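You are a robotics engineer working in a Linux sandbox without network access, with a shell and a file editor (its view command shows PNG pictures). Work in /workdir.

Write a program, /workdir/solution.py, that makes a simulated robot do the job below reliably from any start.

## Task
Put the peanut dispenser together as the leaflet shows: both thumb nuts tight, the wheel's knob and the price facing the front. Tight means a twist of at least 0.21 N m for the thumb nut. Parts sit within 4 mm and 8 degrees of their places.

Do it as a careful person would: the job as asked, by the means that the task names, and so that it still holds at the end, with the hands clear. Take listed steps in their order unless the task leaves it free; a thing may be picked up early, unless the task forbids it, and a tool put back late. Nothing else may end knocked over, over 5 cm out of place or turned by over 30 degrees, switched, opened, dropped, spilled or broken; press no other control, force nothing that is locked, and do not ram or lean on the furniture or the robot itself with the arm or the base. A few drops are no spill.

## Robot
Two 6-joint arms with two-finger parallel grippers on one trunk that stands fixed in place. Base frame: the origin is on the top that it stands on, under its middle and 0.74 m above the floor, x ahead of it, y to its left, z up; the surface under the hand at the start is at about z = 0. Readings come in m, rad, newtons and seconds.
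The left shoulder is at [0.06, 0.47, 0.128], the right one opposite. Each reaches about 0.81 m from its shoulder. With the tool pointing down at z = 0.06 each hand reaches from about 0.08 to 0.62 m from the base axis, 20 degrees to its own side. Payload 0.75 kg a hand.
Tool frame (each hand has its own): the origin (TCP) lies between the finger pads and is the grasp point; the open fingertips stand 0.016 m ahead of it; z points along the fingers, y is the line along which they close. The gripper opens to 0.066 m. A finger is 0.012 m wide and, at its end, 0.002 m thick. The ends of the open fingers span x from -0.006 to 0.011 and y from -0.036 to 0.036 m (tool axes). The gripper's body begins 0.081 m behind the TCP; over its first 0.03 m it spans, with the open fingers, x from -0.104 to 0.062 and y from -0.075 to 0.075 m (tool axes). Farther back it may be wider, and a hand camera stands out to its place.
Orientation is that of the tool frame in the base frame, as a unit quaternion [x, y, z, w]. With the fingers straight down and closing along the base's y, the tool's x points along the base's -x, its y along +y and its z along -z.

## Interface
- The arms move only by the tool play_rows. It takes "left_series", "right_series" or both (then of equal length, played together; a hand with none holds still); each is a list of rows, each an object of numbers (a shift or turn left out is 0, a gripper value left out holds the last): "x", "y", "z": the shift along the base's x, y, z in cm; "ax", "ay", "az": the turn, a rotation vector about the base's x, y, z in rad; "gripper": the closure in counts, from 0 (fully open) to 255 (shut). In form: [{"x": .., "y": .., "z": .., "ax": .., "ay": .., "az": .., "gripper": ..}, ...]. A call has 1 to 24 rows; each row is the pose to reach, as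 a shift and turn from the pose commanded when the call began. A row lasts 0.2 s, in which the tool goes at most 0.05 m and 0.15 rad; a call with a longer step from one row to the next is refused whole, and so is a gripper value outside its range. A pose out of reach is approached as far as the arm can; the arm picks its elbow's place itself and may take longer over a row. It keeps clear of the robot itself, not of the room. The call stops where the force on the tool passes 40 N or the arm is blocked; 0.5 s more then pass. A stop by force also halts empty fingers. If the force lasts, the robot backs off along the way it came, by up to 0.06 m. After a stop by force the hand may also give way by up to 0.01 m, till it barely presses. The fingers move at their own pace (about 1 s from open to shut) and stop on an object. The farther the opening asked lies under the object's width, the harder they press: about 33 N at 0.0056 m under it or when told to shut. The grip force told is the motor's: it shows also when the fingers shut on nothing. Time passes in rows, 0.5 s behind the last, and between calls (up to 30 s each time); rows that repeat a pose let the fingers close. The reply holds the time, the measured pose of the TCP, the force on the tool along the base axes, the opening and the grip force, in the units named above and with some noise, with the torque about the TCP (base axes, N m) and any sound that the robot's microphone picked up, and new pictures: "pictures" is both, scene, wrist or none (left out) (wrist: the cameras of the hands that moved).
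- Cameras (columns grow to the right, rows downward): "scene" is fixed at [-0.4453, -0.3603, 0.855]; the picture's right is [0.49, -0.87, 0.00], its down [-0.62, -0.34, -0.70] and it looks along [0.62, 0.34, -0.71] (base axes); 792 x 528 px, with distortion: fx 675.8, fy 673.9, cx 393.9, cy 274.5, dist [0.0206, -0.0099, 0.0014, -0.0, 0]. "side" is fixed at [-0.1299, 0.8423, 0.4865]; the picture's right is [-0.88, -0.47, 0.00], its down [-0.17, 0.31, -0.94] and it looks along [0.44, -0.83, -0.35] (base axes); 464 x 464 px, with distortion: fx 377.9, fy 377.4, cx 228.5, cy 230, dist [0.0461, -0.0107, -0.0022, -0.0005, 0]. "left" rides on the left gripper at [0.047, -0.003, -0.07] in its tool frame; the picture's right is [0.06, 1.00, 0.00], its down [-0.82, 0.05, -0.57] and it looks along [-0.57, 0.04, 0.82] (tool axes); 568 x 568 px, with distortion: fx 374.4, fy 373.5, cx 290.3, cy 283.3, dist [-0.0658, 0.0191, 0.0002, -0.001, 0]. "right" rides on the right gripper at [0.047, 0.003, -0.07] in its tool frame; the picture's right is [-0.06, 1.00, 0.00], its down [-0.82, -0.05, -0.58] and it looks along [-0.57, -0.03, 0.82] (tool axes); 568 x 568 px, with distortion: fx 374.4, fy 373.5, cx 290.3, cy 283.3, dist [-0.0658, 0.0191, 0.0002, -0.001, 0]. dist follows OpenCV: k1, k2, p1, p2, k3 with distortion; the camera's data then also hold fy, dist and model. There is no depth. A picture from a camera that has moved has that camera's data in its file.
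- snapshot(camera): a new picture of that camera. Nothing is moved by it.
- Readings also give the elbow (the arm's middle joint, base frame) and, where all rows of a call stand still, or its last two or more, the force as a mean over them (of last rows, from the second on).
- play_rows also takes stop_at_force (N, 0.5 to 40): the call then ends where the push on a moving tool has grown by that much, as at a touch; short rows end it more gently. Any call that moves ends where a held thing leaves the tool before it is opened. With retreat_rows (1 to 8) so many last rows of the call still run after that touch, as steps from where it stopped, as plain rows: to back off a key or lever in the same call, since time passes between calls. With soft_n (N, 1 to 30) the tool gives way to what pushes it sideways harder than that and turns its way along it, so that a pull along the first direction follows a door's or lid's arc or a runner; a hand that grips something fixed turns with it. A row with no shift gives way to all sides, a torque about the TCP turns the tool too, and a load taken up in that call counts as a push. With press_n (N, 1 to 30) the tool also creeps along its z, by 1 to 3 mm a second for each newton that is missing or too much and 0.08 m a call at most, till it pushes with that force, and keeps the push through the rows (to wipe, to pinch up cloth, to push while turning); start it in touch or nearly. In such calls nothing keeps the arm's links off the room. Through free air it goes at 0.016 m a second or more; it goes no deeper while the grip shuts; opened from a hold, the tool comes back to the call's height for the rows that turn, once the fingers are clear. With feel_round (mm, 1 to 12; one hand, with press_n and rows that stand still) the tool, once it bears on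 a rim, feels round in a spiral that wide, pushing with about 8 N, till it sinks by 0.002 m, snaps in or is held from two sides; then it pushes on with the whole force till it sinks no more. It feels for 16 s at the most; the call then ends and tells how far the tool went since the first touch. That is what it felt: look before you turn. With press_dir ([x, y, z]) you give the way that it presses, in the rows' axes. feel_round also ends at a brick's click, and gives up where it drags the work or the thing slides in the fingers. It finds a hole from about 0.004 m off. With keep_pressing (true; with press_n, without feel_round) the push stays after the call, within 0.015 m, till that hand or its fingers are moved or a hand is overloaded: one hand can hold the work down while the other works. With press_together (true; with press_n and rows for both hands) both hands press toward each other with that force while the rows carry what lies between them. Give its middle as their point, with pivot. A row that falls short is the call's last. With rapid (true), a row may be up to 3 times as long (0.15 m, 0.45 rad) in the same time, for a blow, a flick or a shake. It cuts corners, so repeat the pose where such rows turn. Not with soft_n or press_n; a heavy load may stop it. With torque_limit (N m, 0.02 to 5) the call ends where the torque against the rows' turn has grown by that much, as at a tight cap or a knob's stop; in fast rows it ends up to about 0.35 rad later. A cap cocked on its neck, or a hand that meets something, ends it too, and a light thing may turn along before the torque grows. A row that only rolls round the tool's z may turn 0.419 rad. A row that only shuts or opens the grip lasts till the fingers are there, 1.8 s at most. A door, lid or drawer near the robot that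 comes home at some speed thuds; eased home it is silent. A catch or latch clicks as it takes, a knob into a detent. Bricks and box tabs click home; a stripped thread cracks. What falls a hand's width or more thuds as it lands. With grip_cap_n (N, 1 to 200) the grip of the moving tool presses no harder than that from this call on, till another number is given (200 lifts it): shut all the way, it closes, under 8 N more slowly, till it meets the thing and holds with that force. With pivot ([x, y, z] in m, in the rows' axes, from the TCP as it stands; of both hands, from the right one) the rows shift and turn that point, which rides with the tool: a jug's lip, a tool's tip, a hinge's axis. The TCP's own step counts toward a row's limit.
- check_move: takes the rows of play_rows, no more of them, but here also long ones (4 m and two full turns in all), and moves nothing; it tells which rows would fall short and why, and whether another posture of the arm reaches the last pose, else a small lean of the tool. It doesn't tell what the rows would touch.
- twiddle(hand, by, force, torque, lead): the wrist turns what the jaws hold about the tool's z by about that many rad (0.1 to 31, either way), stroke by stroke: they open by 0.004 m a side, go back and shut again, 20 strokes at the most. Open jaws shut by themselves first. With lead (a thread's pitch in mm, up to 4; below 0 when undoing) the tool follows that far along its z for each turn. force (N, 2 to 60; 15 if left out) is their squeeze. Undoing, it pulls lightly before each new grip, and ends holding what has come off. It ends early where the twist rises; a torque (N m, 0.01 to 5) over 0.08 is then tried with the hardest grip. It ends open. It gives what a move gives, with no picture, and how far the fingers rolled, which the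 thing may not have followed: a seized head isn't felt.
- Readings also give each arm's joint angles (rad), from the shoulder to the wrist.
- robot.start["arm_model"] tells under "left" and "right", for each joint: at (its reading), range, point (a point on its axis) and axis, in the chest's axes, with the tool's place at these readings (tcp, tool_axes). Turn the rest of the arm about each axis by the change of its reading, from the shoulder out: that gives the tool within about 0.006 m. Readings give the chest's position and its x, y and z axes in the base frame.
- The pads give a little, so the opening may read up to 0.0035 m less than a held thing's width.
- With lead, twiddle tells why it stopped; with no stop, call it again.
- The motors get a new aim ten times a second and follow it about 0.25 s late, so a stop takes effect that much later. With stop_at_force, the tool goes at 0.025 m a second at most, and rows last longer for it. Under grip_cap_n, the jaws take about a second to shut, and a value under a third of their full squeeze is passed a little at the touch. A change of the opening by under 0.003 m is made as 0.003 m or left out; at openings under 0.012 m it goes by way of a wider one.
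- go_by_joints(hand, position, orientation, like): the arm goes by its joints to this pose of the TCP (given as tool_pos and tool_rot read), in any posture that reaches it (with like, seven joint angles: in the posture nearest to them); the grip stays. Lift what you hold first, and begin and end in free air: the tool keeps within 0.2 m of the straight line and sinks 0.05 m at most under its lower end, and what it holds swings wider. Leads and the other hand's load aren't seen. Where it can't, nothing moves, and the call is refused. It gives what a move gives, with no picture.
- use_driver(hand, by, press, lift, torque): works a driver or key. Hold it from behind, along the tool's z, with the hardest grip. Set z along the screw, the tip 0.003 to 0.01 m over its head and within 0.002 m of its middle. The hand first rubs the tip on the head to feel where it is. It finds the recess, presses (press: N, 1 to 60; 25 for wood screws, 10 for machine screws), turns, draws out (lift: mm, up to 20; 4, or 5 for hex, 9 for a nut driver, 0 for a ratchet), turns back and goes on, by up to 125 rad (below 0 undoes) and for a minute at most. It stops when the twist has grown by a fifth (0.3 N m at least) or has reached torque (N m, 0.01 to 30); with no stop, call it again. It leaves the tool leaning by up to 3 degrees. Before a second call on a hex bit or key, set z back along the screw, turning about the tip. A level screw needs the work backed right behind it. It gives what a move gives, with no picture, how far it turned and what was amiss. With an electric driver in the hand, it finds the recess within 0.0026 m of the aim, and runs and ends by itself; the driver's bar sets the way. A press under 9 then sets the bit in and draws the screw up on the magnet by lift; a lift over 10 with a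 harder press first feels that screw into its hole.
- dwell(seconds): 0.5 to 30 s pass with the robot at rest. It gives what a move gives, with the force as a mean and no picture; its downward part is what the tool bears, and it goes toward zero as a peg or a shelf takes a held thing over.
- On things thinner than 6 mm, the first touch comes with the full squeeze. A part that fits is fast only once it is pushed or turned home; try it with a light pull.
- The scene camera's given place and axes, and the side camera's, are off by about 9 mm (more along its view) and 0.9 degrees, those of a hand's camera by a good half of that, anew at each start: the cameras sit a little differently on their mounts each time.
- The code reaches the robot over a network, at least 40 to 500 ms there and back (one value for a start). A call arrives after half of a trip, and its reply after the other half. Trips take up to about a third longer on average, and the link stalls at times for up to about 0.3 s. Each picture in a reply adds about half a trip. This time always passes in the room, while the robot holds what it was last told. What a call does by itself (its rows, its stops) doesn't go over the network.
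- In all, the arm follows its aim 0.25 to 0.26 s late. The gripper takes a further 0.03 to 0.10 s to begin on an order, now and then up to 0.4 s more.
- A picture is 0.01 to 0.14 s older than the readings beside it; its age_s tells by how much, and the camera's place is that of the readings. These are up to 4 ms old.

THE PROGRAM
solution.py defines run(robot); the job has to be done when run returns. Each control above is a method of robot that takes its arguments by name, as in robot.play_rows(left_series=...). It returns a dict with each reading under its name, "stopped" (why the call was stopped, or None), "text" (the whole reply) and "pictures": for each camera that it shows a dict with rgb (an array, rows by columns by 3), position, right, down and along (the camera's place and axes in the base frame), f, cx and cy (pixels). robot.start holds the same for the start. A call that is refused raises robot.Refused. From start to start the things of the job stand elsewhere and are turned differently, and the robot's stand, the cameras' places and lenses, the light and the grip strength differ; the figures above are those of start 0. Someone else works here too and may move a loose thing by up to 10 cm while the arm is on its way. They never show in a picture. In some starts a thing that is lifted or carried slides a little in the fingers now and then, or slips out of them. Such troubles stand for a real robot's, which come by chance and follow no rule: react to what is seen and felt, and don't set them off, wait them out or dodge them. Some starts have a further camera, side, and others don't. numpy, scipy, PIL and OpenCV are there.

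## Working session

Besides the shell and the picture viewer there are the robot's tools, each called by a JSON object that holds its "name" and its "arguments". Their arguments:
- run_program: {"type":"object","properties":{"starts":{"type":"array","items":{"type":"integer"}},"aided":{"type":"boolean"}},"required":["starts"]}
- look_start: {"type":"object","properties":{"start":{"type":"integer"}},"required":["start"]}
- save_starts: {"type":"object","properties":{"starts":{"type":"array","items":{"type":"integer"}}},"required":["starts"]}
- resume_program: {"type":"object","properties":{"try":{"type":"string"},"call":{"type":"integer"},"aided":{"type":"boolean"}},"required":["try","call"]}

Start 0 reads:
time_s: 0.0
left_tool_pos: [0.3506, 0.0387, 0.2149]
left_tool_rot: [0.003, 1.0, 0.007, -0.005]
left_contact_force: [0.2, -0.5, 0.2]
left_ft_torque: [0.03, 0.01, -0.02]
left_width: 0.0659
left_grip_force: 0.2
left_joint angles: [0.977, 0.703, 0.0, 0.539, 0.002, 1.916, 0.972]
left_elbow: [0.194, 0.271, 0.318]
right_tool_pos: [0.2713, -0.2269, 0.3183]
right_tool_rot: [-0.001, 1.0, -0.005, -0.005]
right_contact_force: [0.5, -0.9, 0.3]
right_ft_torque: [-0.04, 0.01, -0.03]
right_width: 0.0659
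right_grip_force: 0.1
right_joint angles: [0.855, -0.073, 0.0, 1.351, 0.0, 1.876, 0.852]
right_elbow: [0.0852, -0.442, 0.4319]
chest position: [0.0001, 0.0001, 0.1279]
chest axes: [[1.0, 0.0, 0.0], [0.0, 1.0, 0.0], [0.0, 0.0, 1.0]]
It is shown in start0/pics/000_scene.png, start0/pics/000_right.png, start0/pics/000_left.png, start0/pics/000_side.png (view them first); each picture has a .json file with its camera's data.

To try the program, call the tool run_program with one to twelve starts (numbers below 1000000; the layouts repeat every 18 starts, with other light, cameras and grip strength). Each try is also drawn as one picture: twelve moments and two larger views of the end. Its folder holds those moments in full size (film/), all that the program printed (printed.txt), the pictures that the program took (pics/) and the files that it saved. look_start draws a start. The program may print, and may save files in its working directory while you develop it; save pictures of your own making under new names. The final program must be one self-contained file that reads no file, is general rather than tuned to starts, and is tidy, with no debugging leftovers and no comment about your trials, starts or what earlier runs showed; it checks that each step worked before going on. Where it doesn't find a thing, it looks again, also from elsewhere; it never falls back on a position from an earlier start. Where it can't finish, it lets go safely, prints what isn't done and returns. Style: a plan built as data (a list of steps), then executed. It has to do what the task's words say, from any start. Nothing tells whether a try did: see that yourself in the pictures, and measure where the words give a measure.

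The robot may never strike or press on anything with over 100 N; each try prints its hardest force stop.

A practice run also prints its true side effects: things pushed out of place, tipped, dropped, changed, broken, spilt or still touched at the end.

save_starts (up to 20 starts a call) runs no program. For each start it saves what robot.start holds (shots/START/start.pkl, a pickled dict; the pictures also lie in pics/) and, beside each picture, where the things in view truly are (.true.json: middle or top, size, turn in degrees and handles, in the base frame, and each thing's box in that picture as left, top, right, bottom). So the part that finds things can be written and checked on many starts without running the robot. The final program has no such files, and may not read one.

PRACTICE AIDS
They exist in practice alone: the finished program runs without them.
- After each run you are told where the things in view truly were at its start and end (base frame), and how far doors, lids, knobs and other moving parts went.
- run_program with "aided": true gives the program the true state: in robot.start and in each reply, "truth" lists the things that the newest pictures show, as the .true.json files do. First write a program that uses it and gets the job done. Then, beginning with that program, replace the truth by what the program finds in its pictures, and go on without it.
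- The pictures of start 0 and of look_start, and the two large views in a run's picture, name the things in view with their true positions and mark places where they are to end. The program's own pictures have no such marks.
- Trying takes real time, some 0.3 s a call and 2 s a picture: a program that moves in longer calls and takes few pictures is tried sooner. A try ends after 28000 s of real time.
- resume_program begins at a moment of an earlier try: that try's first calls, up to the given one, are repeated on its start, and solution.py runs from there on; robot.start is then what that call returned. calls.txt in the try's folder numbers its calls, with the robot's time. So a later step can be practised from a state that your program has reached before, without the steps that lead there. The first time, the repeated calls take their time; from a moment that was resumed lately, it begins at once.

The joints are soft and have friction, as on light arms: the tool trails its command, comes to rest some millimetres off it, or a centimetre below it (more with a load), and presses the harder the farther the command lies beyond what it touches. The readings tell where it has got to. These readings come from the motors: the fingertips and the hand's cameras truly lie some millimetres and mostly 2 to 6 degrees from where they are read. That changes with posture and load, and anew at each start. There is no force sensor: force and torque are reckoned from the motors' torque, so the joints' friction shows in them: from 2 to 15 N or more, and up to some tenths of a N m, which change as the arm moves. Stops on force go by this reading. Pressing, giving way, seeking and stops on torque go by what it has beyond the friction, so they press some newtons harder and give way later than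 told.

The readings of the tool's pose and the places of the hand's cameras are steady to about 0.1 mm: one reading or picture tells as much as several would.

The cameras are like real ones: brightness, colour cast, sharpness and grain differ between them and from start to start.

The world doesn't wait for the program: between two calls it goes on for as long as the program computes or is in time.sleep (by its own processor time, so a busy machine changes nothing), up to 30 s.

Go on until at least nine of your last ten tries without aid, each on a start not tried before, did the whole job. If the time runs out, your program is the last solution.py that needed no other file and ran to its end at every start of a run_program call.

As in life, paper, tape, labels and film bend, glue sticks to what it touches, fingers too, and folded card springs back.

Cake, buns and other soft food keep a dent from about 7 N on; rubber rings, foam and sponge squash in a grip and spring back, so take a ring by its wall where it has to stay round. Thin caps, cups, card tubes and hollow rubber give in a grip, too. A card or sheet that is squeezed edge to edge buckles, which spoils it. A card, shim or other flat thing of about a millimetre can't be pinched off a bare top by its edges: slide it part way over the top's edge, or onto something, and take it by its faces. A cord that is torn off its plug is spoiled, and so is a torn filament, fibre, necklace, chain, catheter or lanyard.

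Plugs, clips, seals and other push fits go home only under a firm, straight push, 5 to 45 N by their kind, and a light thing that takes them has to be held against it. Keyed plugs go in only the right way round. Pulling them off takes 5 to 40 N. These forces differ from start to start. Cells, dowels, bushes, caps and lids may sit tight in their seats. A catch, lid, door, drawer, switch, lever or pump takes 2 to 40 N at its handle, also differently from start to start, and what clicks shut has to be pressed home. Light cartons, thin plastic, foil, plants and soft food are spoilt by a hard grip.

```bash
cd /workdir; ls -laR . | head -60; nproc; free -g; python3 -V
```

```text
.:
total 16
drwxr-xr-x  4 agent agent 4096 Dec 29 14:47 .
drwxr-xr-x 22 root  root  4096 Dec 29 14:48 ..
drwxr-xr-x  2 agent agent 4096 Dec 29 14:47 pics
drwxr-xr-x  3 agent agent 4096 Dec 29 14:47 start0

./pics:
total 8
drwxr-xr-x 2 agent agent 4096 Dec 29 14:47 .
drwxr-xr-x 4 agent agent 4096 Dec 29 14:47 ..

./start0:
total 12
drwxr-xr-x 3 agent agent 4096 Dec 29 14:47 .
drwxr-xr-x 4 agent agent 4096 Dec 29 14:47 ..
drwxr-xr-x 2 agent agent 4096 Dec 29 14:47 pics

./start0/pics:
total 1752
drwxr-xr-x 2 agent agent   4096 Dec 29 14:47 .
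drwxr-xr-x 3 agent agent   4096 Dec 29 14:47 ..
-rw-r--r-- 1 agent agent    275 Jan  1  1970 000_left.json
-rw-r--r-- 1 agent agent 379668 Jan  1  1970 000_left.png
-rw-r--r-- 1 agent agent    277 Jan  1  1970 000_right.json
-rw-r--r-- 1 agent agent 441609 Jan  1  1970 000_right.png
-rw-r--r-- 1 agent agent    274 Jan  1  1970 000_scene.json
-rw-r--r-- 1 agent agent 625036 Jan  1  1970 000_scene.png
-rw-r--r-- 1 agent agent    278 Jan  1  1970 000_side.json
-rw-r--r-- 1 agent agent 318650 Jan  1  1970 000_side.png
2
               total        used        free      shared  buff/cache   available
Mem:               3           0           3           0           0           3
Swap:              0           0           0
Python 3.13.15
```

View /workdir/start0/pics/000_scene.png

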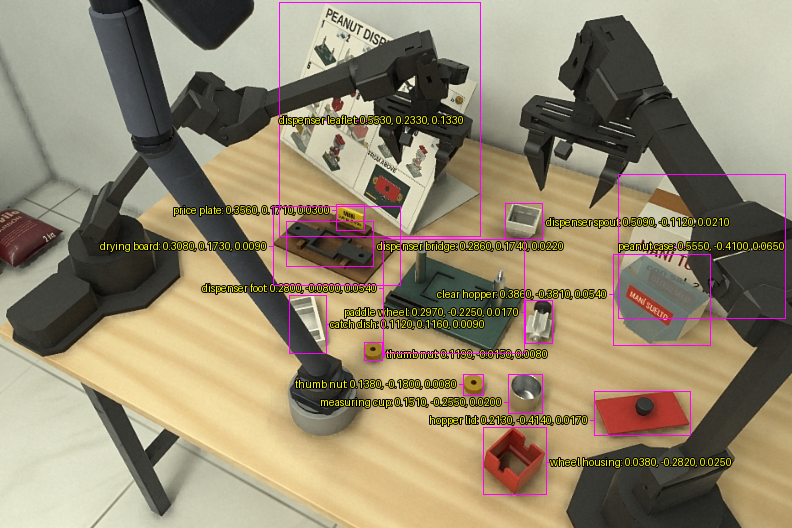

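View /workdir/start0/pics/000_right.png

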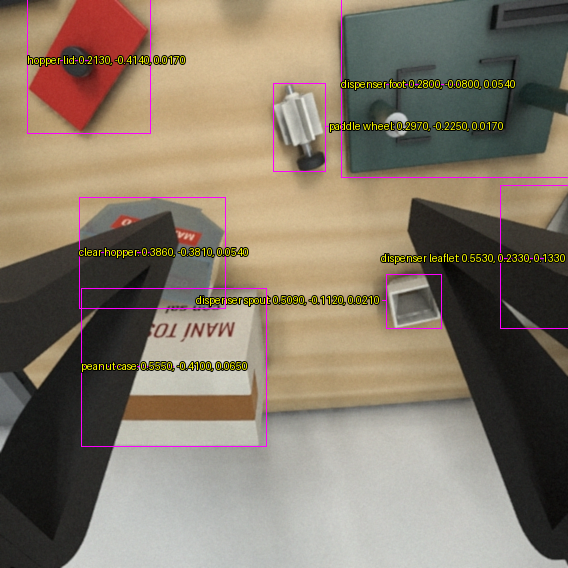

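View /workdir/start0/pics/000_left.png

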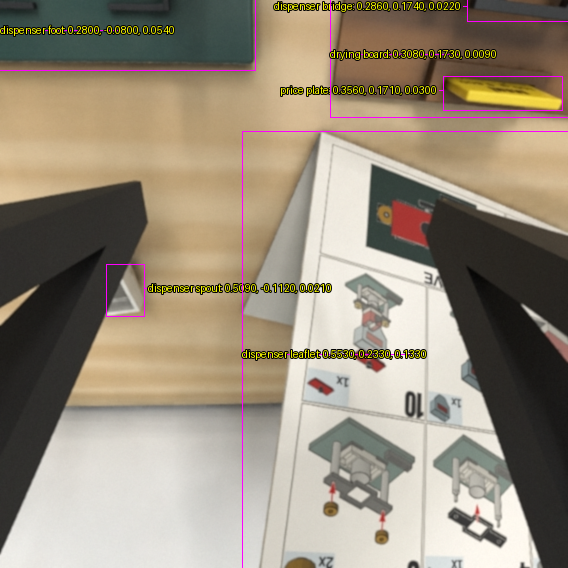

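View /workdir/start0/pics/000_side.png

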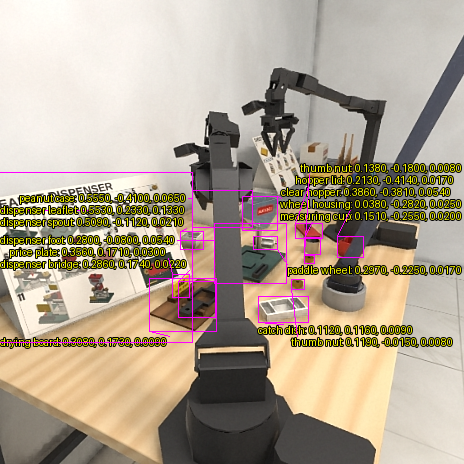

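{"name": "save_starts", "arguments": {"starts": [0,1,2,3,4,5,6,7,8,9,10,11,12,13,14,15,16,17]}}

```text
shots/0: start.pkl, pics/000_scene.true.json, pics/000_right.true.json, pics/000_left.true.json, pics/000_side.true.json
shots/1: start.pkl, pics/000_scene.true.json, pics/000_right.true.json, pics/000_left.true.json, pics/000_side.true.json
shots/2: start.pkl, pics/000_scene.true.json, pics/000_right.true.json, pics/000_left.true.json, pics/000_side.true.json
shots/3: start.pkl, pics/000_scene.true.json, pics/000_right.true.json, pics/000_left.true.json, pics/000_side.true.json
shots/4: start.pkl, pics/000_scene.true.json, pics/000_right.true.json, pics/000_left.true.json, pics/000_side.true.json
shots/5: start.pkl, pics/000_scene.true.json, pics/000_right.true.json, pics/000_left.true.json, pics/000_side.true.json
shots/6: start.pkl, pics/000_scene.true.json, pics/000_right.true.json, pics/000_left.true.json, pics/000_side.true.json
shots/7: start.pkl, pics/000_scene.true.json, pics/000_right.true.json, pics/000_left.true.json, pics/000_side.true.json
shots/8: start.pkl, pics/000_scene.true.json, pics/000_right.true.json, pics/000_left.true.json, pics/000_side.true.json
shots/9: start.pkl, pics/000_scene.true.json, pics/000_right.true.json, pics/000_left.true.json, pics/000_side.true.json
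shots/10: start.pkl, pics/000_scene.true.json, pics/000_right.true.json, pics/000_left.true.json, pics/000_side.true.json
shots/11: start.pkl, pics/000_scene.true.json, pics/000_right.true.json, pics/000_left.true.json, pics/000_side.true.json
shots/12: start.pkl, pics/000_scene.true.json, pics/000_right.true.json, pics/000_left.true.json, pics/000_side.true.json
shots/13: start.pkl, pics/000_scene.true.json, pics/000_right.true.json, pics/000_left.true.json, pics/000_side.true.json
shots/14: start.pkl, pics/000_scene.true.json, pics/000_right.true.json, pics/000_left.true.json, pics/000_side.true.json
shots/15: start.pkl, pics/000_scene.true.json, pics/000_right.true.json, pics/000_left.true.json, pics/000_side.true.json
shots/16: start.pkl, pics/000_scene.true.json, pics/000_right.true.json, pics/000_left.true.json, pics/000_side.true.json
shots/17: start.pkl, pics/000_scene.true.json, pics/000_right.true.json, pics/000_left.true.json, pics/000_side.true.json
```

```bash
cd /workdir; cat start0/pics/*.json; pip list 2>/dev/null
```

```text
{"position": [0.3038, 0.0356, 0.2855], "right": [-0.0552, 0.9984, 0.0148], "down": [0.8233, 0.0371, 0.5665], "along": [0.5649, 0.0435, -0.824], "f": 374.4, "cx": 290.3, "cy": 283.3, "fy": 373.5, "dist": [-0.0658, 0.0191, 0.0002, -0.001, 0], "model": "radial", "age_s": 0.041}{"position": [0.2241, -0.223, 0.3884], "right": [0.0566, 0.9983, -0.0112], "down": [0.822, -0.0402, 0.5681], "along": [0.5666, -0.0413, -0.8228], "f": 374.4, "cx": 290.3, "cy": 283.3, "fy": 373.5, "dist": [-0.0658, 0.0191, 0.0002, -0.001, 0], "model": "radial", "age_s": 0.044}{"position": [-0.4453, -0.3603, 0.855], "right": [0.4861, -0.8739, 0.0], "down": [-0.6199, -0.3448, -0.7049], "along": [0.616, 0.3426, -0.7093], "f": 675.8, "cx": 393.9, "cy": 274.5, "fy":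 673.9, "dist": [0.0206, -0.0099, 0.0014, -0.0, 0], "model": "radial", "age_s": 0.077}{"position": [-0.1299, 0.8423, 0.4865], "right": [-0.8816, -0.472, 0.0], "down": [-0.1662, 0.3104, -0.936], "along": [0.4417, -0.8252, -0.3521], "f": 377.9, "cx": 228.5, "cy": 230.0, "fy": 377.4, "dist": [0.0461, -0.0107, -0.0022, -0.0005, 0], "model": "radial", "age_s": 0.071}
```

```bash
cd /workdir; ls -R shots/0; cat shots/0/pics/000_scene.true.json; echo; python3 -c "
import pickle,pprint
d=pickle.load(open('shots/0/start.pkl','rb'))
for k,v in d.items():
    if k=='pictures':
        for c,p in v.items(): print(c,{a:(b if a!='rgb' else b.shape) for a,b in p.items()})
    else: print(k, ':', v)
"; python3 -c "
import cv2,scipy,numpy,PIL;print(cv2.__version__,scipy.__version__,numpy.__version__,PIL.__version__)"; python3 -c "import importlib.metadata as m; print([d.name for d in m.distributions()])"; which gcc cc g++ clang
```

```text
shots/0:
pics
start.pkl

shots/0/pics:
000_left.json
000_left.png
000_left.true.json
000_right.json
000_right.png
000_right.true.json
000_scene.json
000_scene.png
000_scene.true.json
000_side.json
000_side.png
000_side.true.json
{"time_s": 0.0, "things": [{"name": "catch dish", "centre": [0.112, 0.116, 0.009], "size": [0.1, 0.058, 0.018], "yaw": -136.0, "tilt": 0, "foot_top_z": [0.0, 0.018], "box": [289, 295, 326, 353]}, {"name": "measuring cup", "centre": [0.151, -0.255, 0.02], "size": [0.045, 0.044, 0.04], "yaw": 17.0, "tilt": 0, "foot_top_z": [0.0, 0.04], "box": [508, 374, 542, 413]}, {"name": "dispenser bridge", "centre": [0.286, 0.174, 0.022], "size": [0.17, 0.06, 0.008], "yaw": -92.0, "tilt": 0, "foot_top_z": [0.018, 0.026], "box": [286, 221, 373, 266]}, {"name": "price plate", "centre": [0.356, 0.171, 0.03], "size": [0.06, 0.006, 0.042], "yaw":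 -92.0, "tilt": 0, "foot_top_z": [0.009, 0.051], "box": [336, 204, 364, 230]}, {"name": "dispenser spout", "centre": [0.509, -0.112, 0.021], "size": [0.056, 0.056, 0.042], "yaw": 99.0, "tilt": 0, "foot_top_z": [0.0, 0.042], "box": [505, 203, 542, 239]}, {"name": "wheel housing", "centre": [0.038, -0.282, 0.025], "size": [0.056, 0.056, 0.05], "yaw": -108.0, "tilt": 0, "foot_top_z": [0.0, 0.05], "box": [483, 427, 546, 494]}, {"name": "paddle wheel", "centre": [0.297, -0.225, 0.017], "size": [0.038, 0.079, 0.034], "yaw": 101.0, "tilt": 0, "foot_top_z": [0.0, 0.034], "box": [525, 300, 552, 343]}, {"name": "clear hopper", "centre": [0.386, -0.381, 0.054], "size": [0.12, 0.056, 0.108], "yaw": 68.0, "tilt": 0, "foot_top_z": [0.0, 0.108], "box": [613, 254, 710, 345]}, {"name": "hopper lid", "centre": [0.213, -0.414, 0.017], "size": [0.122, 0.058, 0.034], "yaw": -53.0, "tilt": 0, "foot_top_z": [0.0, 0.034], "box": [594, 391, 690, 435]}, {"name": "thumb nut", "centre": [0.119, -0.015, 0.008], "size": [0.03, 0.03, 0.015], "yaw": 30.0, "tilt": 0, "foot_top_z": [0.0, 0.015], "box": [364, 342, 382, 360]}, {"name": "thumb nut", "centre": [0.138, -0.18, 0.008], "size": [0.03, 0.03, 0.015], "yaw": 104.0, "tilt": 0, "foot_top_z": [0.0, 0.015], "box": [463, 374, 483, 395]}, {"name": "dispenser foot", "centre": [0.28, -0.08, 0.054], "size": [0.2, 0.14, 0.108], "yaw": -90.0, "tilt": 0, "foot_top_z": [0.0, 0.108], "box": [383, 239, 524, 353]}, {"name": "drying board", "centre": [0.308, 0.173, 0.009], "size": [0.2, 0.125, 0.018], "yaw": -92.0, "tilt": 0, "foot_top_z": [0.0, 0.018], "box": [273, 206, 400, 285]}, {"name": "dispenser leaflet", "centre": [0.553, 0.233, 0.133], "size": [0.42, 0.193, 0.265], "yaw": -109.0, "tilt": 0, "foot_top_z": [0.0, 0.265], "box": [279, 2, 480, 236]}, {"name": "peanut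 case", "centre": [0.555, -0.41, 0.065], "size": [0.2, 0.15, 0.13], "yaw": -95.0, "tilt": 0, "foot_top_z": [0.0, 0.13], "box": [618, 174, 785, 318]}]}
stopped : None
text : time_s: 0.0
left_tool_pos: [0.3506, 0.0387, 0.2149]
left_tool_rot: [0.003, 1.0, 0.007, -0.005]
left_contact_force: [0.2, -0.5, 0.2]
left_ft_torque: [0.03, 0.01, -0.02]
left_width: 0.0659
left_grip_force: 0.2
left_joint angles: [0.977, 0.703, 0.0, 0.539, 0.002, 1.916, 0.972]
left_elbow: [0.194, 0.271, 0.318]
right_tool_pos: [0.2713, -0.2269, 0.3183]
right_tool_rot: [-0.001, 1.0, -0.005, -0.005]
right_contact_force: [0.5, -0.9, 0.3]
right_ft_torque: [-0.04, 0.01, -0.03]
right_width: 0.0659
right_grip_force: 0.1
right_joint angles: [0.855, -0.073, 0.0, 1.351, 0.0, 1.876, 0.852]
right_elbow: [0.0852, -0.442, 0.4319]
chest position: [0.0001, 0.0001, 0.1279]
chest axes: [[1.0, 0.0, 0.0], [0.0, 1.0, 0.0], [0.0, 0.0, 1.0]]
time_s : 0.0
left_tool_pos : [0.3506, 0.0387, 0.2149]
left_tool_rot : [0.003, 1.0, 0.007, -0.005]
left_contact_force : [0.2, -0.5, 0.2]
left_ft_torque : [0.03, 0.01, -0.02]
left_width : 0.0659
left_grip_force : 0.2
left_joint angles : [0.977, 0.703, 0.0, 0.539, 0.002, 1.916, 0.972]
left_elbow : [0.194, 0.271, 0.318]
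right_tool_pos : [0.2713, -0.2269, 0.3183]
right_tool_rot : [-0.001, 1.0, -0.005, -0.005]
right_contact_force : [0.5, -0.9, 0.3]
right_ft_torque : [-0.04, 0.01, -0.03]
right_width : 0.0659
right_grip_force : 0.1
right_joint angles : [0.855, -0.073, 0.0, 1.351, 0.0, 1.876, 0.852]
right_elbow : [0.0852, -0.442, 0.4319]
chest position : [0.0001, 0.0001, 0.1279]
chest axes : [[1.0, 0.0, 0.0], [0.0, 1.0, 0.0], [0.0, 0.0, 1.0]]
scene {'position': array([-0.4453, -0.3603,  0.855 ]), 'right': array([ 0.4861, -0.8739,  0.    ]), 'down': array([-0.6199, -0.3448, -0.7049]), 'along': array([ 0.616 ,  0.3426, -0.7093]), 'f': 675.8, 'cx': 393.9, 'cy': 274.5, 'fy': 673.9, 'dist': array([ 0.0206, -0.0099,  0.0014, -0.    ,  0.    ]), 'model': 'radial', 'age_s': 0.077, 'rgb': (528, 792, 3)}
right {'position': array([ 0.2241, -0.223 ,  0.3884]), 'right': array([ 0.0566,  0.9983, -0.0112]), 'down': array([ 0.822 , -0.0402,  0.5681]), 'along': array([ 0.5666, -0.0413, -0.8228]), 'f': 374.4, 'cx': 290.3, 'cy': 283.3, 'fy': 373.5, 'dist': array([-0.0658,  0.0191,  0.0002, -0.001 ,  0.    ]), 'model': 'radial', 'age_s': 0.044, 'rgb': (568, 568, 3)}
left {'position': array([0.3038, 0.0356, 0.2855]), 'right': array([-0.0552,  0.9984,  0.0148]), 'down': array([0.8233, 0.0371, 0.5665]), 'along': array([ 0.5649,  0.0435, -0.824 ]), 'f': 374.4, 'cx': 290.3, 'cy': 283.3, 'fy': 373.5, 'dist': array([-0.0658,  0.0191,  0.0002, -0.001 ,  0.    ]), 'model': 'radial', 'age_s': 0.041, 'rgb': (568, 568, 3)}
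side {'position': array([-0.1299,  0.8423,  0.4865]), 'right': array([-0.8816, -0.472 ,  0.    ]), 'down': array([-0.1662,  0.3104, -0.936 ]), 'along': array([ 0.4417, -0.8252, -0.3521]), 'f': 377.9, 'cx': 228.5, 'cy': 230.0, 'fy': 377.4, 'dist': array([ 0.0461, -0.0107, -0.0022, -0.0005,  0.    ]), 'model': 'radial', 'age_s': 0.071, 'rgb': (464, 464, 3)}
arm_model : {'left': {'at': [0.97756, 0.70372, 0.0, 0.53948, 0.00122, 1.9169, 0.9718], 'range': [[-3.05433, 3.05433], [-1.81514, 1.22173], [0.0, 0.0], [0.03491, 3.10669], [-3.05433, 3.05433], [-1.8326, 2.19911], [-3.05433, 3.05433]], 'point': [[0.06, 0.47, -0.048], [0.06, 0.47, 0.0], [0.06, 0.47, 0.0], [0.1939, 0.2714, 0.1902], [0.2998, 0.1144, 0.2545], [0.3527, 0.0359, 0.2867], [0.3515, 0.0374, 0.182]], 'axis': [[0.0, 0.0, -1.0], [0.8292, 0.559, 0.0], [0.0, 0.0, 0.0], [0.8292, 0.559, 0.0], [-0.5293, 0.7851, -0.3216], [0.8294, 0.5587, -0.0011], [0.0114, -0.0149, 0.9998]], 'slides': [False, False, False, False, False, False, False], 'tcp': [0.3505, 0.0388, 0.087], 'tool_axes': [[-0.9999, 0.0054, 0.0107], [0.0055, 0.9999, 0.0148], [-0.0106, 0.0149, -0.9998]]}, 'right': {'at': [0.85521, -0.07313, 0.0, 1.35176, 0.00035, 1.87675, 0.8519], 'range': [[-3.05433, 3.05433], [-1.81514, 1.22173], [0.0, 0.0], [0.03491, 3.10669], [-3.05433, 3.05433], [-1.8326, 2.19911], [-3.05433, 3.05433]], 'point': [[0.06, -0.47, -0.048], [0.06, -0.47, 0.0], [0.06, -0.47, 0.0], [0.0846, -0.4417, 0.3036], [0.2103, -0.2972, 0.3612], [0.2731, -0.2249, 0.39], [0.2721, -0.226, 0.2852]], 'axis': [[0.0, 0.0, 1.0], [-0.7547, 0.6561, 0.0], [0.0, 0.0, 0.0], [-0.7547, 0.6561, 0.0], [0.6283, 0.7227, 0.288], [-0.7548, 0.656, 0.0003], [-0.0093, -0.0103, -0.9999]], 'slides': [False, False, False, False, False, False, False], 'tcp': [0.2713, -0.2269, 0.1903], 'tool_axes':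 [[-1.0, -0.0025, 0.0086], [-0.0026, 0.9999, -0.0102], [-0.0085, -0.0103, -0.9999]]}}
4.12.0 1.16.1 2.3.5 12.3.0
['opencv-python-headless', 'PyOpenGL', 'scipy', 'pillow', 'fsspec', 'numpy', 'absl-py', 'glfw', 'mujoco', 'etils', 'typing_extensions', 'importlib_resources', 'zipp']which: no gcc in (/usr/local/sbin:/usr/local/bin:/usr/sbin:/usr/bin:/sbin:/bin)
which: no cc in (/usr/local/sbin:/usr/local/bin:/usr/sbin:/usr/bin:/sbin:/bin)
which: no g++ in (/usr/local/sbin:/usr/local/bin:/usr/sbin:/usr/bin:/sbin:/bin)
which: no clang in (/usr/local/sbin:/usr/local/bin:/usr/sbin:/usr/bin:/sbin:/bin)
```

```bash
cd /workdir; mkdir -p v; python3 -c "
import cv2,numpy as np
for g in range(3):
    ims=[cv2.imread(f'shots/{i}/pics/000_scene.png') for i in range(g*6,g*6+6)]
    print([i.shape for i in ims])
    ims=[cv2.resize(i,(792,528)) for i in ims]
    cv2.imwrite(f'v/scenes{g}.jpg',np.vstack([np.hstack(ims[k:k+2]) for k in (0,2,4)]),[1,88])
"
```

```text
[(528, 792, 3), (528, 792, 3), (528, 792, 3), (528, 792, 3), (528, 792, 3), (528, 792, 3)]
[(528, 792, 3), (528, 792, 3), (528, 792, 3), (528, 792, 3), (528, 792, 3), (528, 792, 3)]
[(528, 792, 3), (528, 792, 3), (528, 792, 3), (528, 792, 3), (528, 792, 3), (528, 792, 3)]
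```

View /workdir/v/scenes0.jpg

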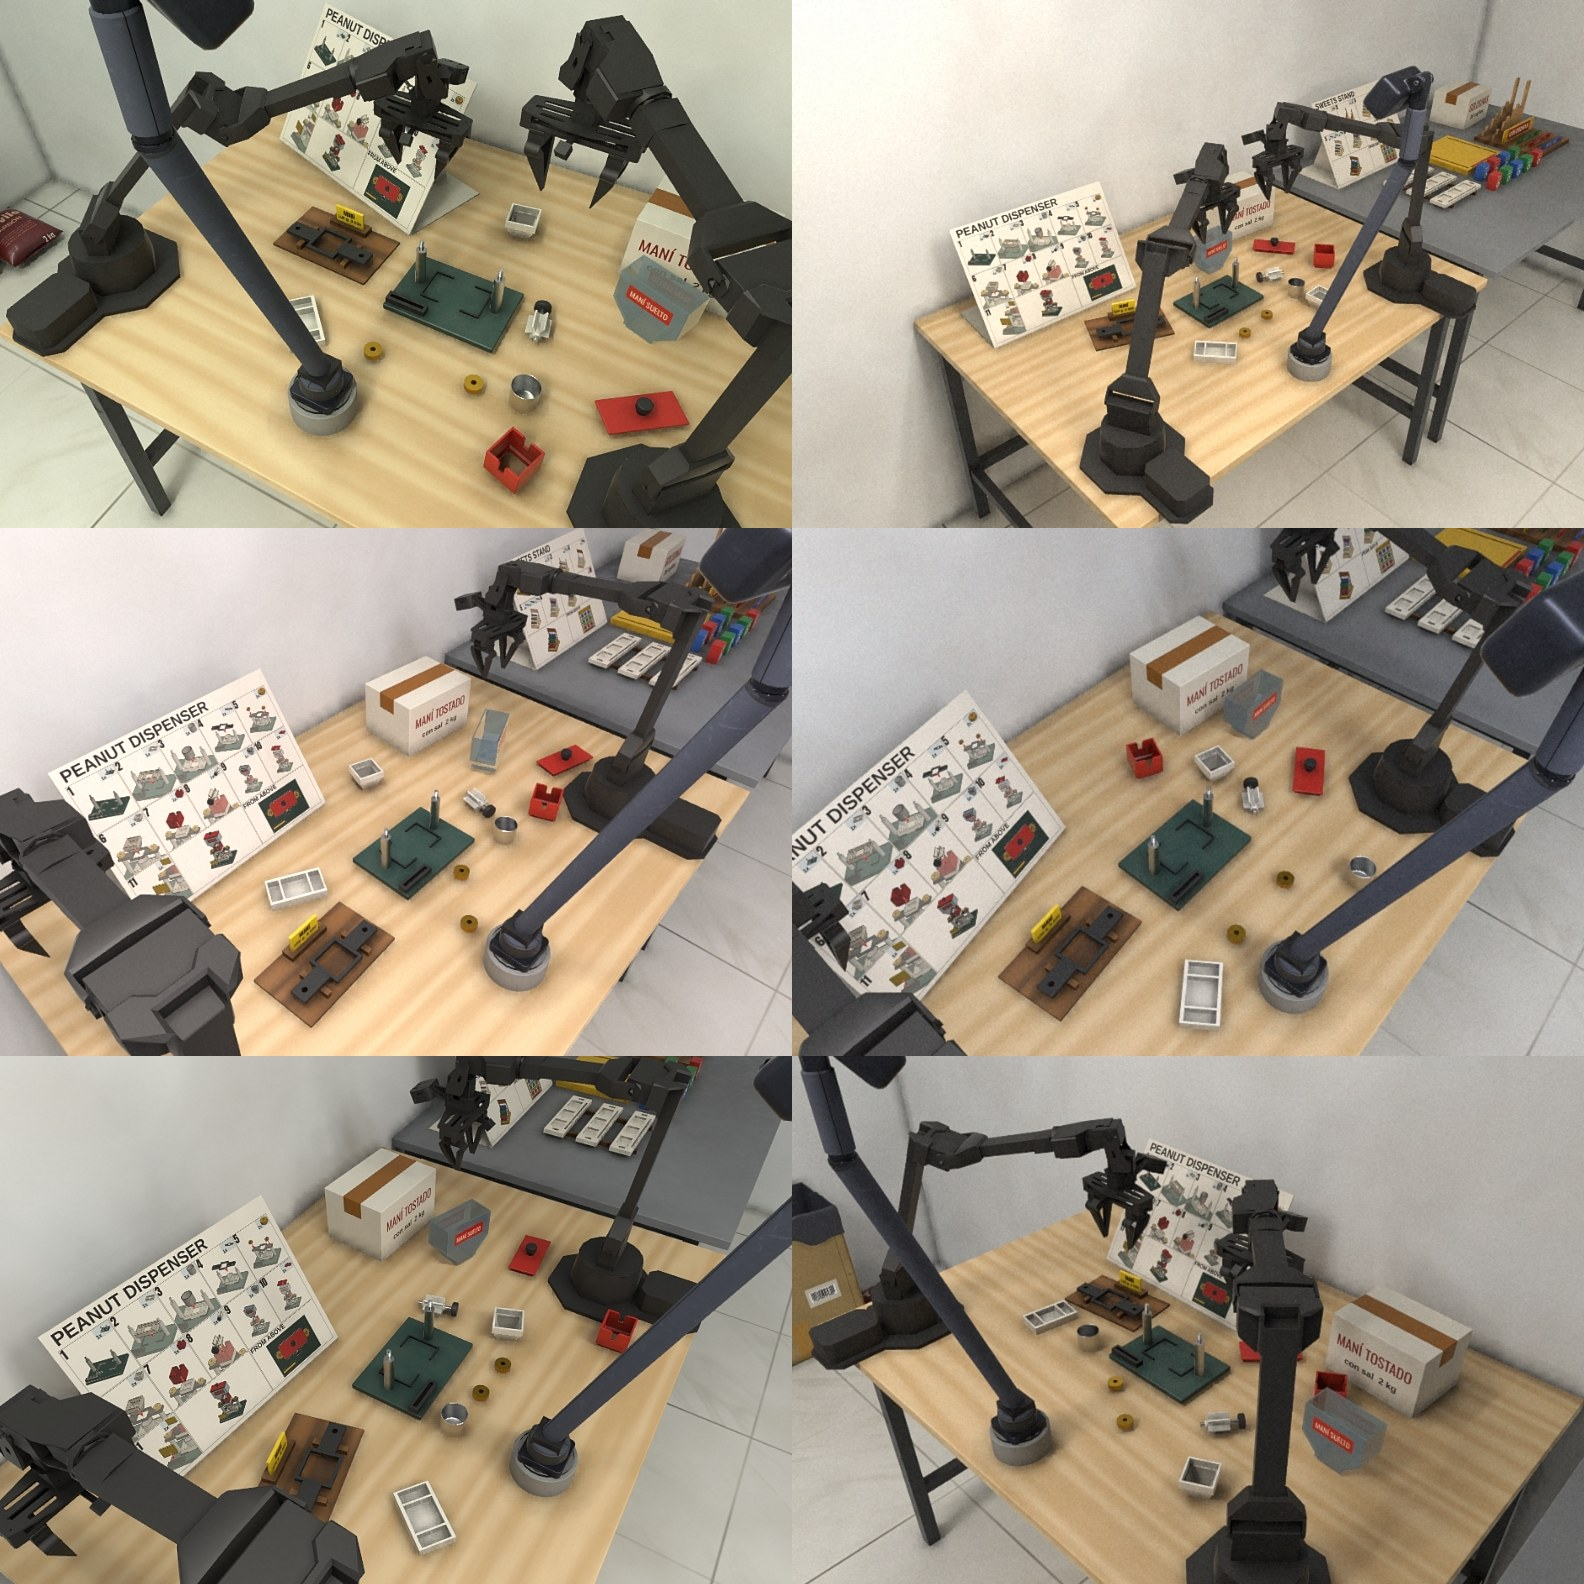

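View /workdir/v/scenes1.jpg

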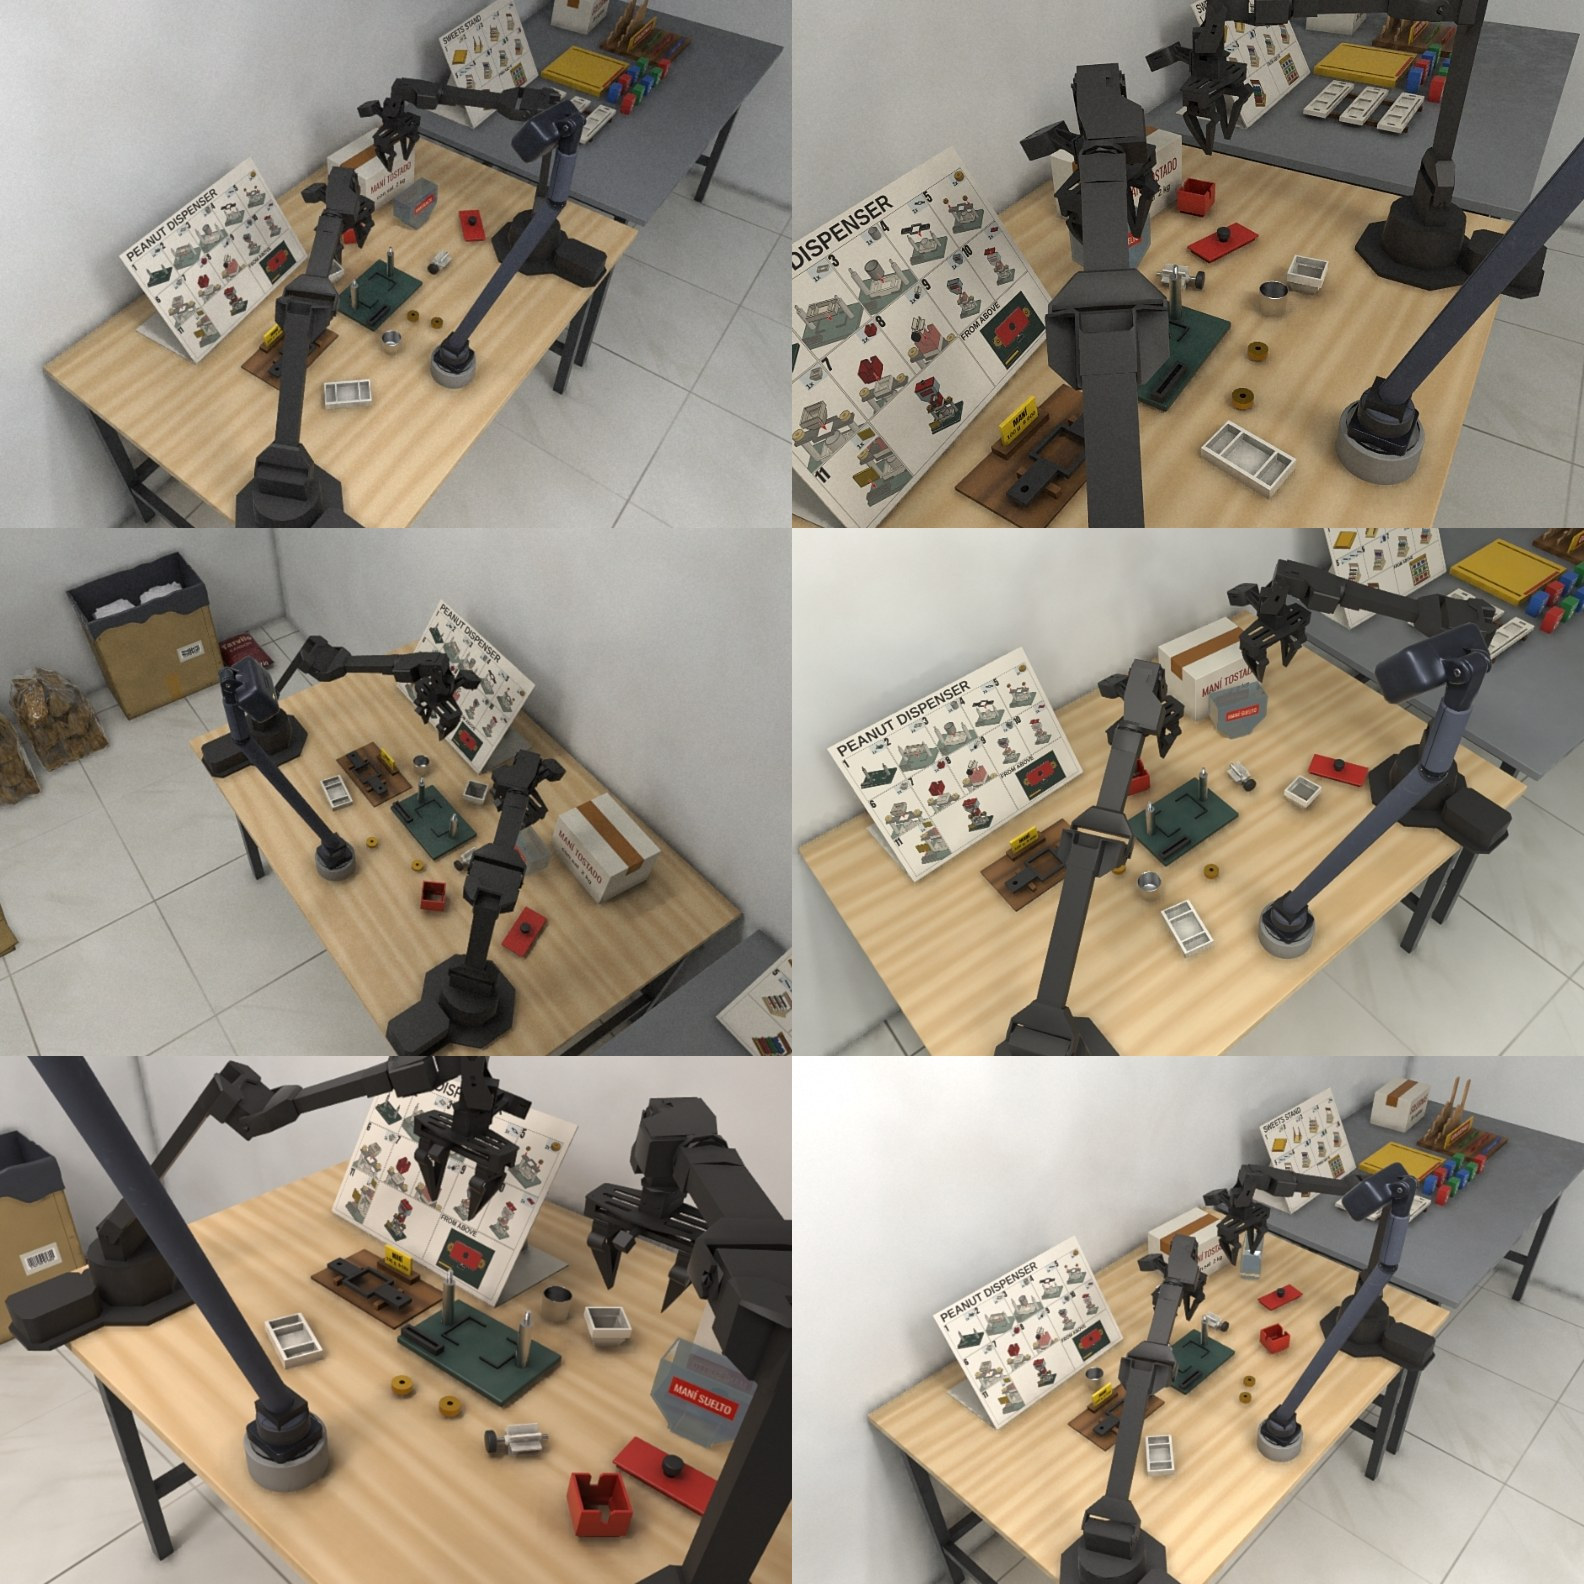

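```bash
cd /workdir; python3 -c "
import json,glob,pickle
from collections import defaultdict
T=defaultdict(list)
for i in range(18):
    th={}
    for f in sorted(glob.glob(f'shots/{i}/pics/*.true.json')):
        for t in json.load(open(f))['things']:
            th[(t['name'],tuple(t['centre']))]=t
    for t in th.values(): T[t['name']].append((i,t))
for n,l in T.items():
    print(n, set(tuple(t['size']) for i,t in l), set(tuple(t['foot_top_z']) for i,t in l), set(k for i,t in l for k in t)-{'name','centre','size','yaw','tilt','foot_top_z','box'})
    print('   ',' '.join(f'{i}:({t[\"centre\"][0]*1000:.0f},{t[\"centre\"][1]*1000:.0f},{t[\"yaw\"]:.0f})' for i,t in l))
for i in range(18):
    d=pickle.load(open(f'shots/{i}/start.pkl','rb'))
    print(i,d['left_tool_pos'],d['right_tool_pos'],d['pictures']['scene']['position'],list(d['pictures']),d['pictures']['left']['f'],d['pictures']['right']['f'], d['arm_model']['left']['point'][0])
"
```

```text
catch dish {(0.1, 0.058, 0.018)} {(0.0, 0.018)} set()
    0:(112,116,-136) 1:(179,127,-137) 2:(373,137,62) 3:(88,106,-54) 4:(117,173,-37) 5:(264,258,171) 6:(143,197,43) 7:(133,92,-10) 8:(117,192,79) 9:(125,131,166) 10:(149,176,69) 11:(181,202,-45) 12:(119,94,-100) 13:(240,300,-135) 14:(154,180,49) 15:(131,113,166) 16:(98,92,171) 17:(73,206,136)
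measuring cup {(0.045, 0.044, 0.04)} {(0.0, 0.04)} set()
    0:(151,-255,17) 1:(219,-208,114) 2:(176,-228,-8) 3:(21,-231,-41) 4:(157,1,-110) 5:(261,130,178) 6:(148,33,162) 7:(224,-201,-163) 8:(358,137,169) 9:(235,130,118) 10:(489,-54,-59) 11:(455,133,-84) 12:(195,56,-2) 13:(132,101,-96) 14:(104,16,-97) 15:(455,-119,-162) 16:(151,-298,48) 17:(144,-4,-89)
dispenser bridge {(0.17, 0.06, 0.008)} {(0.018, 0.026)} set()
    0:(286,174,-92) 1:(379,223,-112) 2:(207,197,-86) 3:(270,176,-83) 4:(294,191,-75) 5:(385,203,-84) 6:(306,178,-87) 7:(330,195,-93) 8:(218,198,-90) 9:(411,249,-88) 10:(320,195,-90) 11:(324,168,-90) 12:(229,201,-84) 13:(424,333,-92) 14:(296,160,-85) 15:(309,198,-80) 16:(278,200,-61) 17:(245,190,-104)
price plate {(0.06, 0.006, 0.042)} {(0.009, 0.051)} set()
    0:(356,171,-92) 1:(443,196,-112) 2:(277,202,-86) 3:(339,185,-83) 4:(362,209,-75) 5:(454,211,-84) 6:(376,181,-87) 7:(400,192,-93) 8:(288,198,-90) 9:(481,251,-88) 10:(390,195,-90) 11:(394,168,-90) 12:(298,209,-84) 13:(494,330,-92) 14:(365,166,-85) 15:(378,209,-80) 16:(339,234,-61) 17:(313,173,-104)
dispenser spout {(0.056, 0.056, 0.042)} {(0.0, 0.042)} set()
    0:(509,-112,99) 1:(141,-214,-86) 2:(495,-169,-108) 3:(368,-265,-107) 4:(172,-245,111) 5:(136,-289,27) 6:(411,-54,-108) 7:(198,-280,98) 8:(420,-29,127) 9:(205,-260,-170) 10:(488,-144,135) 11:(544,-247,-95) 12:(401,-156,-84) 13:(265,-121,-100) 14:(10,-132,104) 15:(163,-122,-78) 16:(436,-191,-26) 17:(115,-313,-24)
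wheel housing {(0.056, 0.056, 0.05)} {(0.0, 0.05)} set()
    0:(38,-282,-108) 1:(269,-385,130) 2:(159,-349,-160) 3:(480,-188,-117) 4:(-9,-332,3) 5:(455,-318,-148) 6:(466,-212,-41) 7:(472,-418,-84) 8:(141,-224,49) 9:(476,-19,-18) 10:(193,-318,135) 11:(202,-270,159) 12:(26,-294,-28) 13:(152,-294,3) 14:(-15,-331,143) 15:(63,-286,63) 16:(207,-377,86) 17:(305,-340,-101)
paddle wheel {(0.038, 0.079, 0.034)} {(0.0, 0.034)} set()
    0:(297,-225,101) 1:(312,-212,157) 2:(267,-267,-104) 3:(266,-253,43) 4:(314,-230,-75) 5:(265,-224,51) 6:(216,-263,-177) 7:(382,-188,-75) 8:(283,-180,-85) 9:(334,-205,-100) 10:(218,-187,-128) 11:(372,-234,-88) 12:(282,-271,-92) 13:(414,-101,-58) 14:(301,-239,-70) 15:(288,-229,124) 16:(141,-191,-75) 17:(268,-229,-91)
clear hopper {(0.12, 0.056, 0.108)} {(0.0, 0.108)} set()
    0:(386,-381,68) 1:(468,-127,90) 2:(340,-401,112) 3:(393,-417,-89) 4:(361,-405,71) 5:(345,-412,-94) 6:(369,-366,-93) 7:(491,-159,-106) 8:(394,-258,-98) 9:(457,-307,-110) 10:(410,-330,96) 11:(439,-489,-59) 12:(406,-243,168) 13:(438,-267,-48) 14:(242,-343,167) 15:(436,-246,-133) 16:(388,-350,-100) 17:(413,-316,-100)
hopper lid {(0.122, 0.058, 0.034)} {(0.0, 0.034)} set()
    0:(213,-414,-53) 1:(420,-344,-142) 2:(213,-526,-106) 3:(228,-388,-59) 4:(224,-480,-84) 5:(495,-152,-45) 6:(233,-441,131) 7:(370,-328,70) 8:(271,-412,-158) 9:(210,-380,-152) 10:(308,-348,-88) 11:(304,-447,-104) 12:(165,-261,109) 13:(320,-346,-80) 14:(317,-473,50) 15:(319,-459,-92) 16:(363,-519,-74) 17:(240,-497,3)
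thumb nut {(0.03, 0.03, 0.015)} {(0.0, 0.015)} set()
    0:(119,-15,30) 0:(138,-180,104) 1:(184,22,-22) 1:(200,-74,35) 2:(98,-9,-58) 2:(178,-93,2) 3:(111,-7,-45) 3:(113,-144,13) 4:(147,-83,9) 4:(142,-161,-4) 5:(213,-3,-2) 5:(154,-93,176) 6:(164,-74,34) 6:(106,-90,-132) 7:(180,4,-20) 7:(201,-92,-107) 8:(109,1,-108) 8:(166,-122,-165) 9:(318,142,-159) 9:(190,11,17) 10:(193,-8,19) 10:(208,-83,67) 11:(142,-63,70) 11:(168,-115,-177) 12:(129,-58,36) 12:(157,-144,-160) 13:(202,91,-70) 13:(173,1,-1) 14:(151,-86,-10) 14:(160,-165,20) 15:(200,-2,-99) 15:(149,-27,15) 16:(135,2,-100) 16:(124,-116,90) 17:(138,-79,25) 17:(115,-136,13)
dispenser foot {(0.2, 0.14, 0.108)} {(0.0, 0.108)} set()
    0:(280,-80,-90) 1:(330,-30,-90) 2:(280,-80,-90) 5:(330,-30,-90) 6:(280,-80,-90) 7:(330,-30,-90) 8:(280,-30,-90) 9:(330,-30,-90) 10:(330,-30,-90) 11:(330,-80,-90) 12:(280,-80,-90) 13:(330,70,-90) 14:(280,-80,-90) 15:(330,-30,-90) 16:(280,-80,-90) 17:(280,-80,-90)
drying board {(0.2, 0.125, 0.018)} {(0.0, 0.018)} set()
    0:(308,173,-92) 1:(400,214,-112) 2:(229,198,-86) 3:(292,179,-83) 4:(316,197,-75) 5:(407,205,-84) 6:(328,179,-87) 7:(352,194,-93) 8:(241,198,-90) 9:(433,250,-88) 10:(343,195,-90) 11:(347,168,-90) 12:(251,204,-84) 13:(447,332,-92) 14:(318,162,-85) 15:(331,201,-80) 16:(297,211,-61) 17:(267,185,-104)
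dispenser leaflet {(0.42, 0.193, 0.265)} {(0.0, 0.265)} set()
    0:(553,233,-109) 2:(595,152,-87) 3:(528,246,-77) 4:(557,131,-96) 5:(605,148,-91) 6:(585,137,-85) 7:(571,193,-85) 8:(579,240,-91) 9:(663,257,-87) 10:(539,226,-93) 11:(617,175,-90) 12:(551,190,-76) 13:(664,390,-85) 14:(539,256,-87) 15:(611,237,-93) 16:(560,186,-102) 17:(600,171,-88)
peanut case {(0.2, 0.15, 0.13)} {(0.0, 0.13)} set()
    0:(555,-410,-95) 1:(605,-360,-95) 2:(555,-410,-95) 3:(555,-410,-95) 4:(555,-410,-95) 5:(605,-360,-95) 6:(555,-410,-95) 7:(605,-360,-95) 8:(555,-360,-95) 9:(605,-360,-95) 10:(605,-360,-95) 11:(605,-410,-95) 12:(555,-410,-95) 13:(605,-260,-95) 14:(555,-410,-95) 15:(605,-360,-95) 16:(555,-410,-95) 17:(555,-410,-95)
0 [0.3506, 0.0387, 0.2149] [0.2713, -0.2269, 0.3183] [-0.4453 -0.3603  0.855 ] ['scene', 'right', 'left', 'side'] 374.4 374.4 [0.06, 0.47, -0.048]
1 [0.2848, 0.0428, 0.2601] [0.2984, -0.1898, 0.2895] [-0.7832  1.0796  1.1006] ['scene', 'right', 'left', 'side'] 374.4 374.4 [0.06, 0.47, -0.048]
2 [0.3954, 0.4695, 0.2031] [0.3953, -0.4706, 0.2032] [-0.2195  0.5432  0.8339] ['scene', 'right', 'left', 'side'] 374.4 374.4 [0.06, 0.47, -0.048]
3 [0.3953, 0.4705, 0.2032] [0.3546, -0.4743, 0.3232] [-0.1887  0.463   0.9378] ['scene', 'right', 'left', 'side'] 374.4 374.4 [0.06, 0.47, -0.048]
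4 [0.3955, 0.4698, 0.2037] [0.395, -0.4693, 0.2033] [-0.0898  0.6049  0.8973] ['scene', 'right', 'left', 'side'] 374.4 374.4 [0.06, 0.47, -0.048]
5 [0.3357, 0.1078, 0.2378] [0.3632, -0.2047, 0.2169] [-0.453  -0.8034  0.9038] ['scene', 'right', 'left', 'side'] 374.4 374.4 [0.06, 0.47, -0.048]
6 [0.2878, 0.0087, 0.2155] [0.4035, -0.327, 0.2174] [-0.5136  0.8923  1.3322] ['scene', 'right', 'left', 'side'] 374.4 374.4 [0.06, 0.47, -0.048]
7 [0.3519, 0.0261, 0.2179] [0.3799, -0.3044, 0.2176] [-0.0834  0.6395  0.7101] ['scene', 'right', 'left', 'side'] 374.4 374.4 [0.06, 0.47, -0.048]
8 [0.3451, 0.0709, 0.2417] [0.3412, -0.2396, 0.2175] [-0.4355 -0.8938  1.5604] ['scene', 'right', 'left', 'side'] 374.4 374.4 [0.06, 0.47, -0.048]
9 [0.3519, 0.0278, 0.2154] [0.3238, -0.2641, 0.2927] [-0.4231  0.5849  1.1893] ['scene', 'right', 'left', 'side'] 374.4 374.4 [0.06, 0.47, -0.048]
10 [0.35, 0.0425, 0.2156] [0.3384, -0.2435, 0.2176] [-0.3534 -0.5265  0.6946] ['scene', 'right', 'left', 'side'] 374.4 374.4 [0.06, 0.47, -0.048]
11 [0.2886, -0.0017, 0.2156] [0.2825, -0.2131, 0.2947] [-0.5411  0.9699  1.2551] ['scene', 'right', 'left', 'side'] 374.4 374.4 [0.06, 0.47, -0.048]
12 [0.2875, 0.0069, 0.2157] [0.3215, -0.3131, 0.307] [-0.4018  0.4642  1.1322] ['scene', 'right', 'left', 'side'] 374.4 374.4 [0.06, 0.47, -0.048]
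13 [0.3253, 0.1354, 0.217] [0.3253, -0.1351, 0.2616] [-0.2861  0.7035  0.6869] ['scene', 'right', 'left', 'side'] 374.4 374.4 [0.06, 0.47, -0.048]
14 [0.2887, 0.0023, 0.2156] [0.3795, -0.4434, 0.3039] [-0.6409  0.7549  0.8521] ['scene', 'right', 'left', 'side'] 374.4 374.4 [0.06, 0.47, -0.048]
15 [0.3478, 0.0573, 0.2154] [0.3579, -0.3257, 0.2379] [-0.5272  1.0422  1.3453] ['scene', 'right', 'left', 'side'] 374.4 374.4 [0.06, 0.47, -0.048]
16 [0.3969, 0.4706, 0.2911] [0.3036, -0.3635, 0.2959] [0.0316 0.5193 1.0152] ['scene', 'right', 'left', 'side'] 374.4 374.4 [0.06, 0.47, -0.048]
17 [0.3963, 0.4696, 0.2656] [0.3352, -0.4447, 0.2697] [-0.2081  0.6077  0.8538] ['scene', 'right', 'left', 'side'] 374.4 374.4 [0.06, 0.47, -0.048]
```

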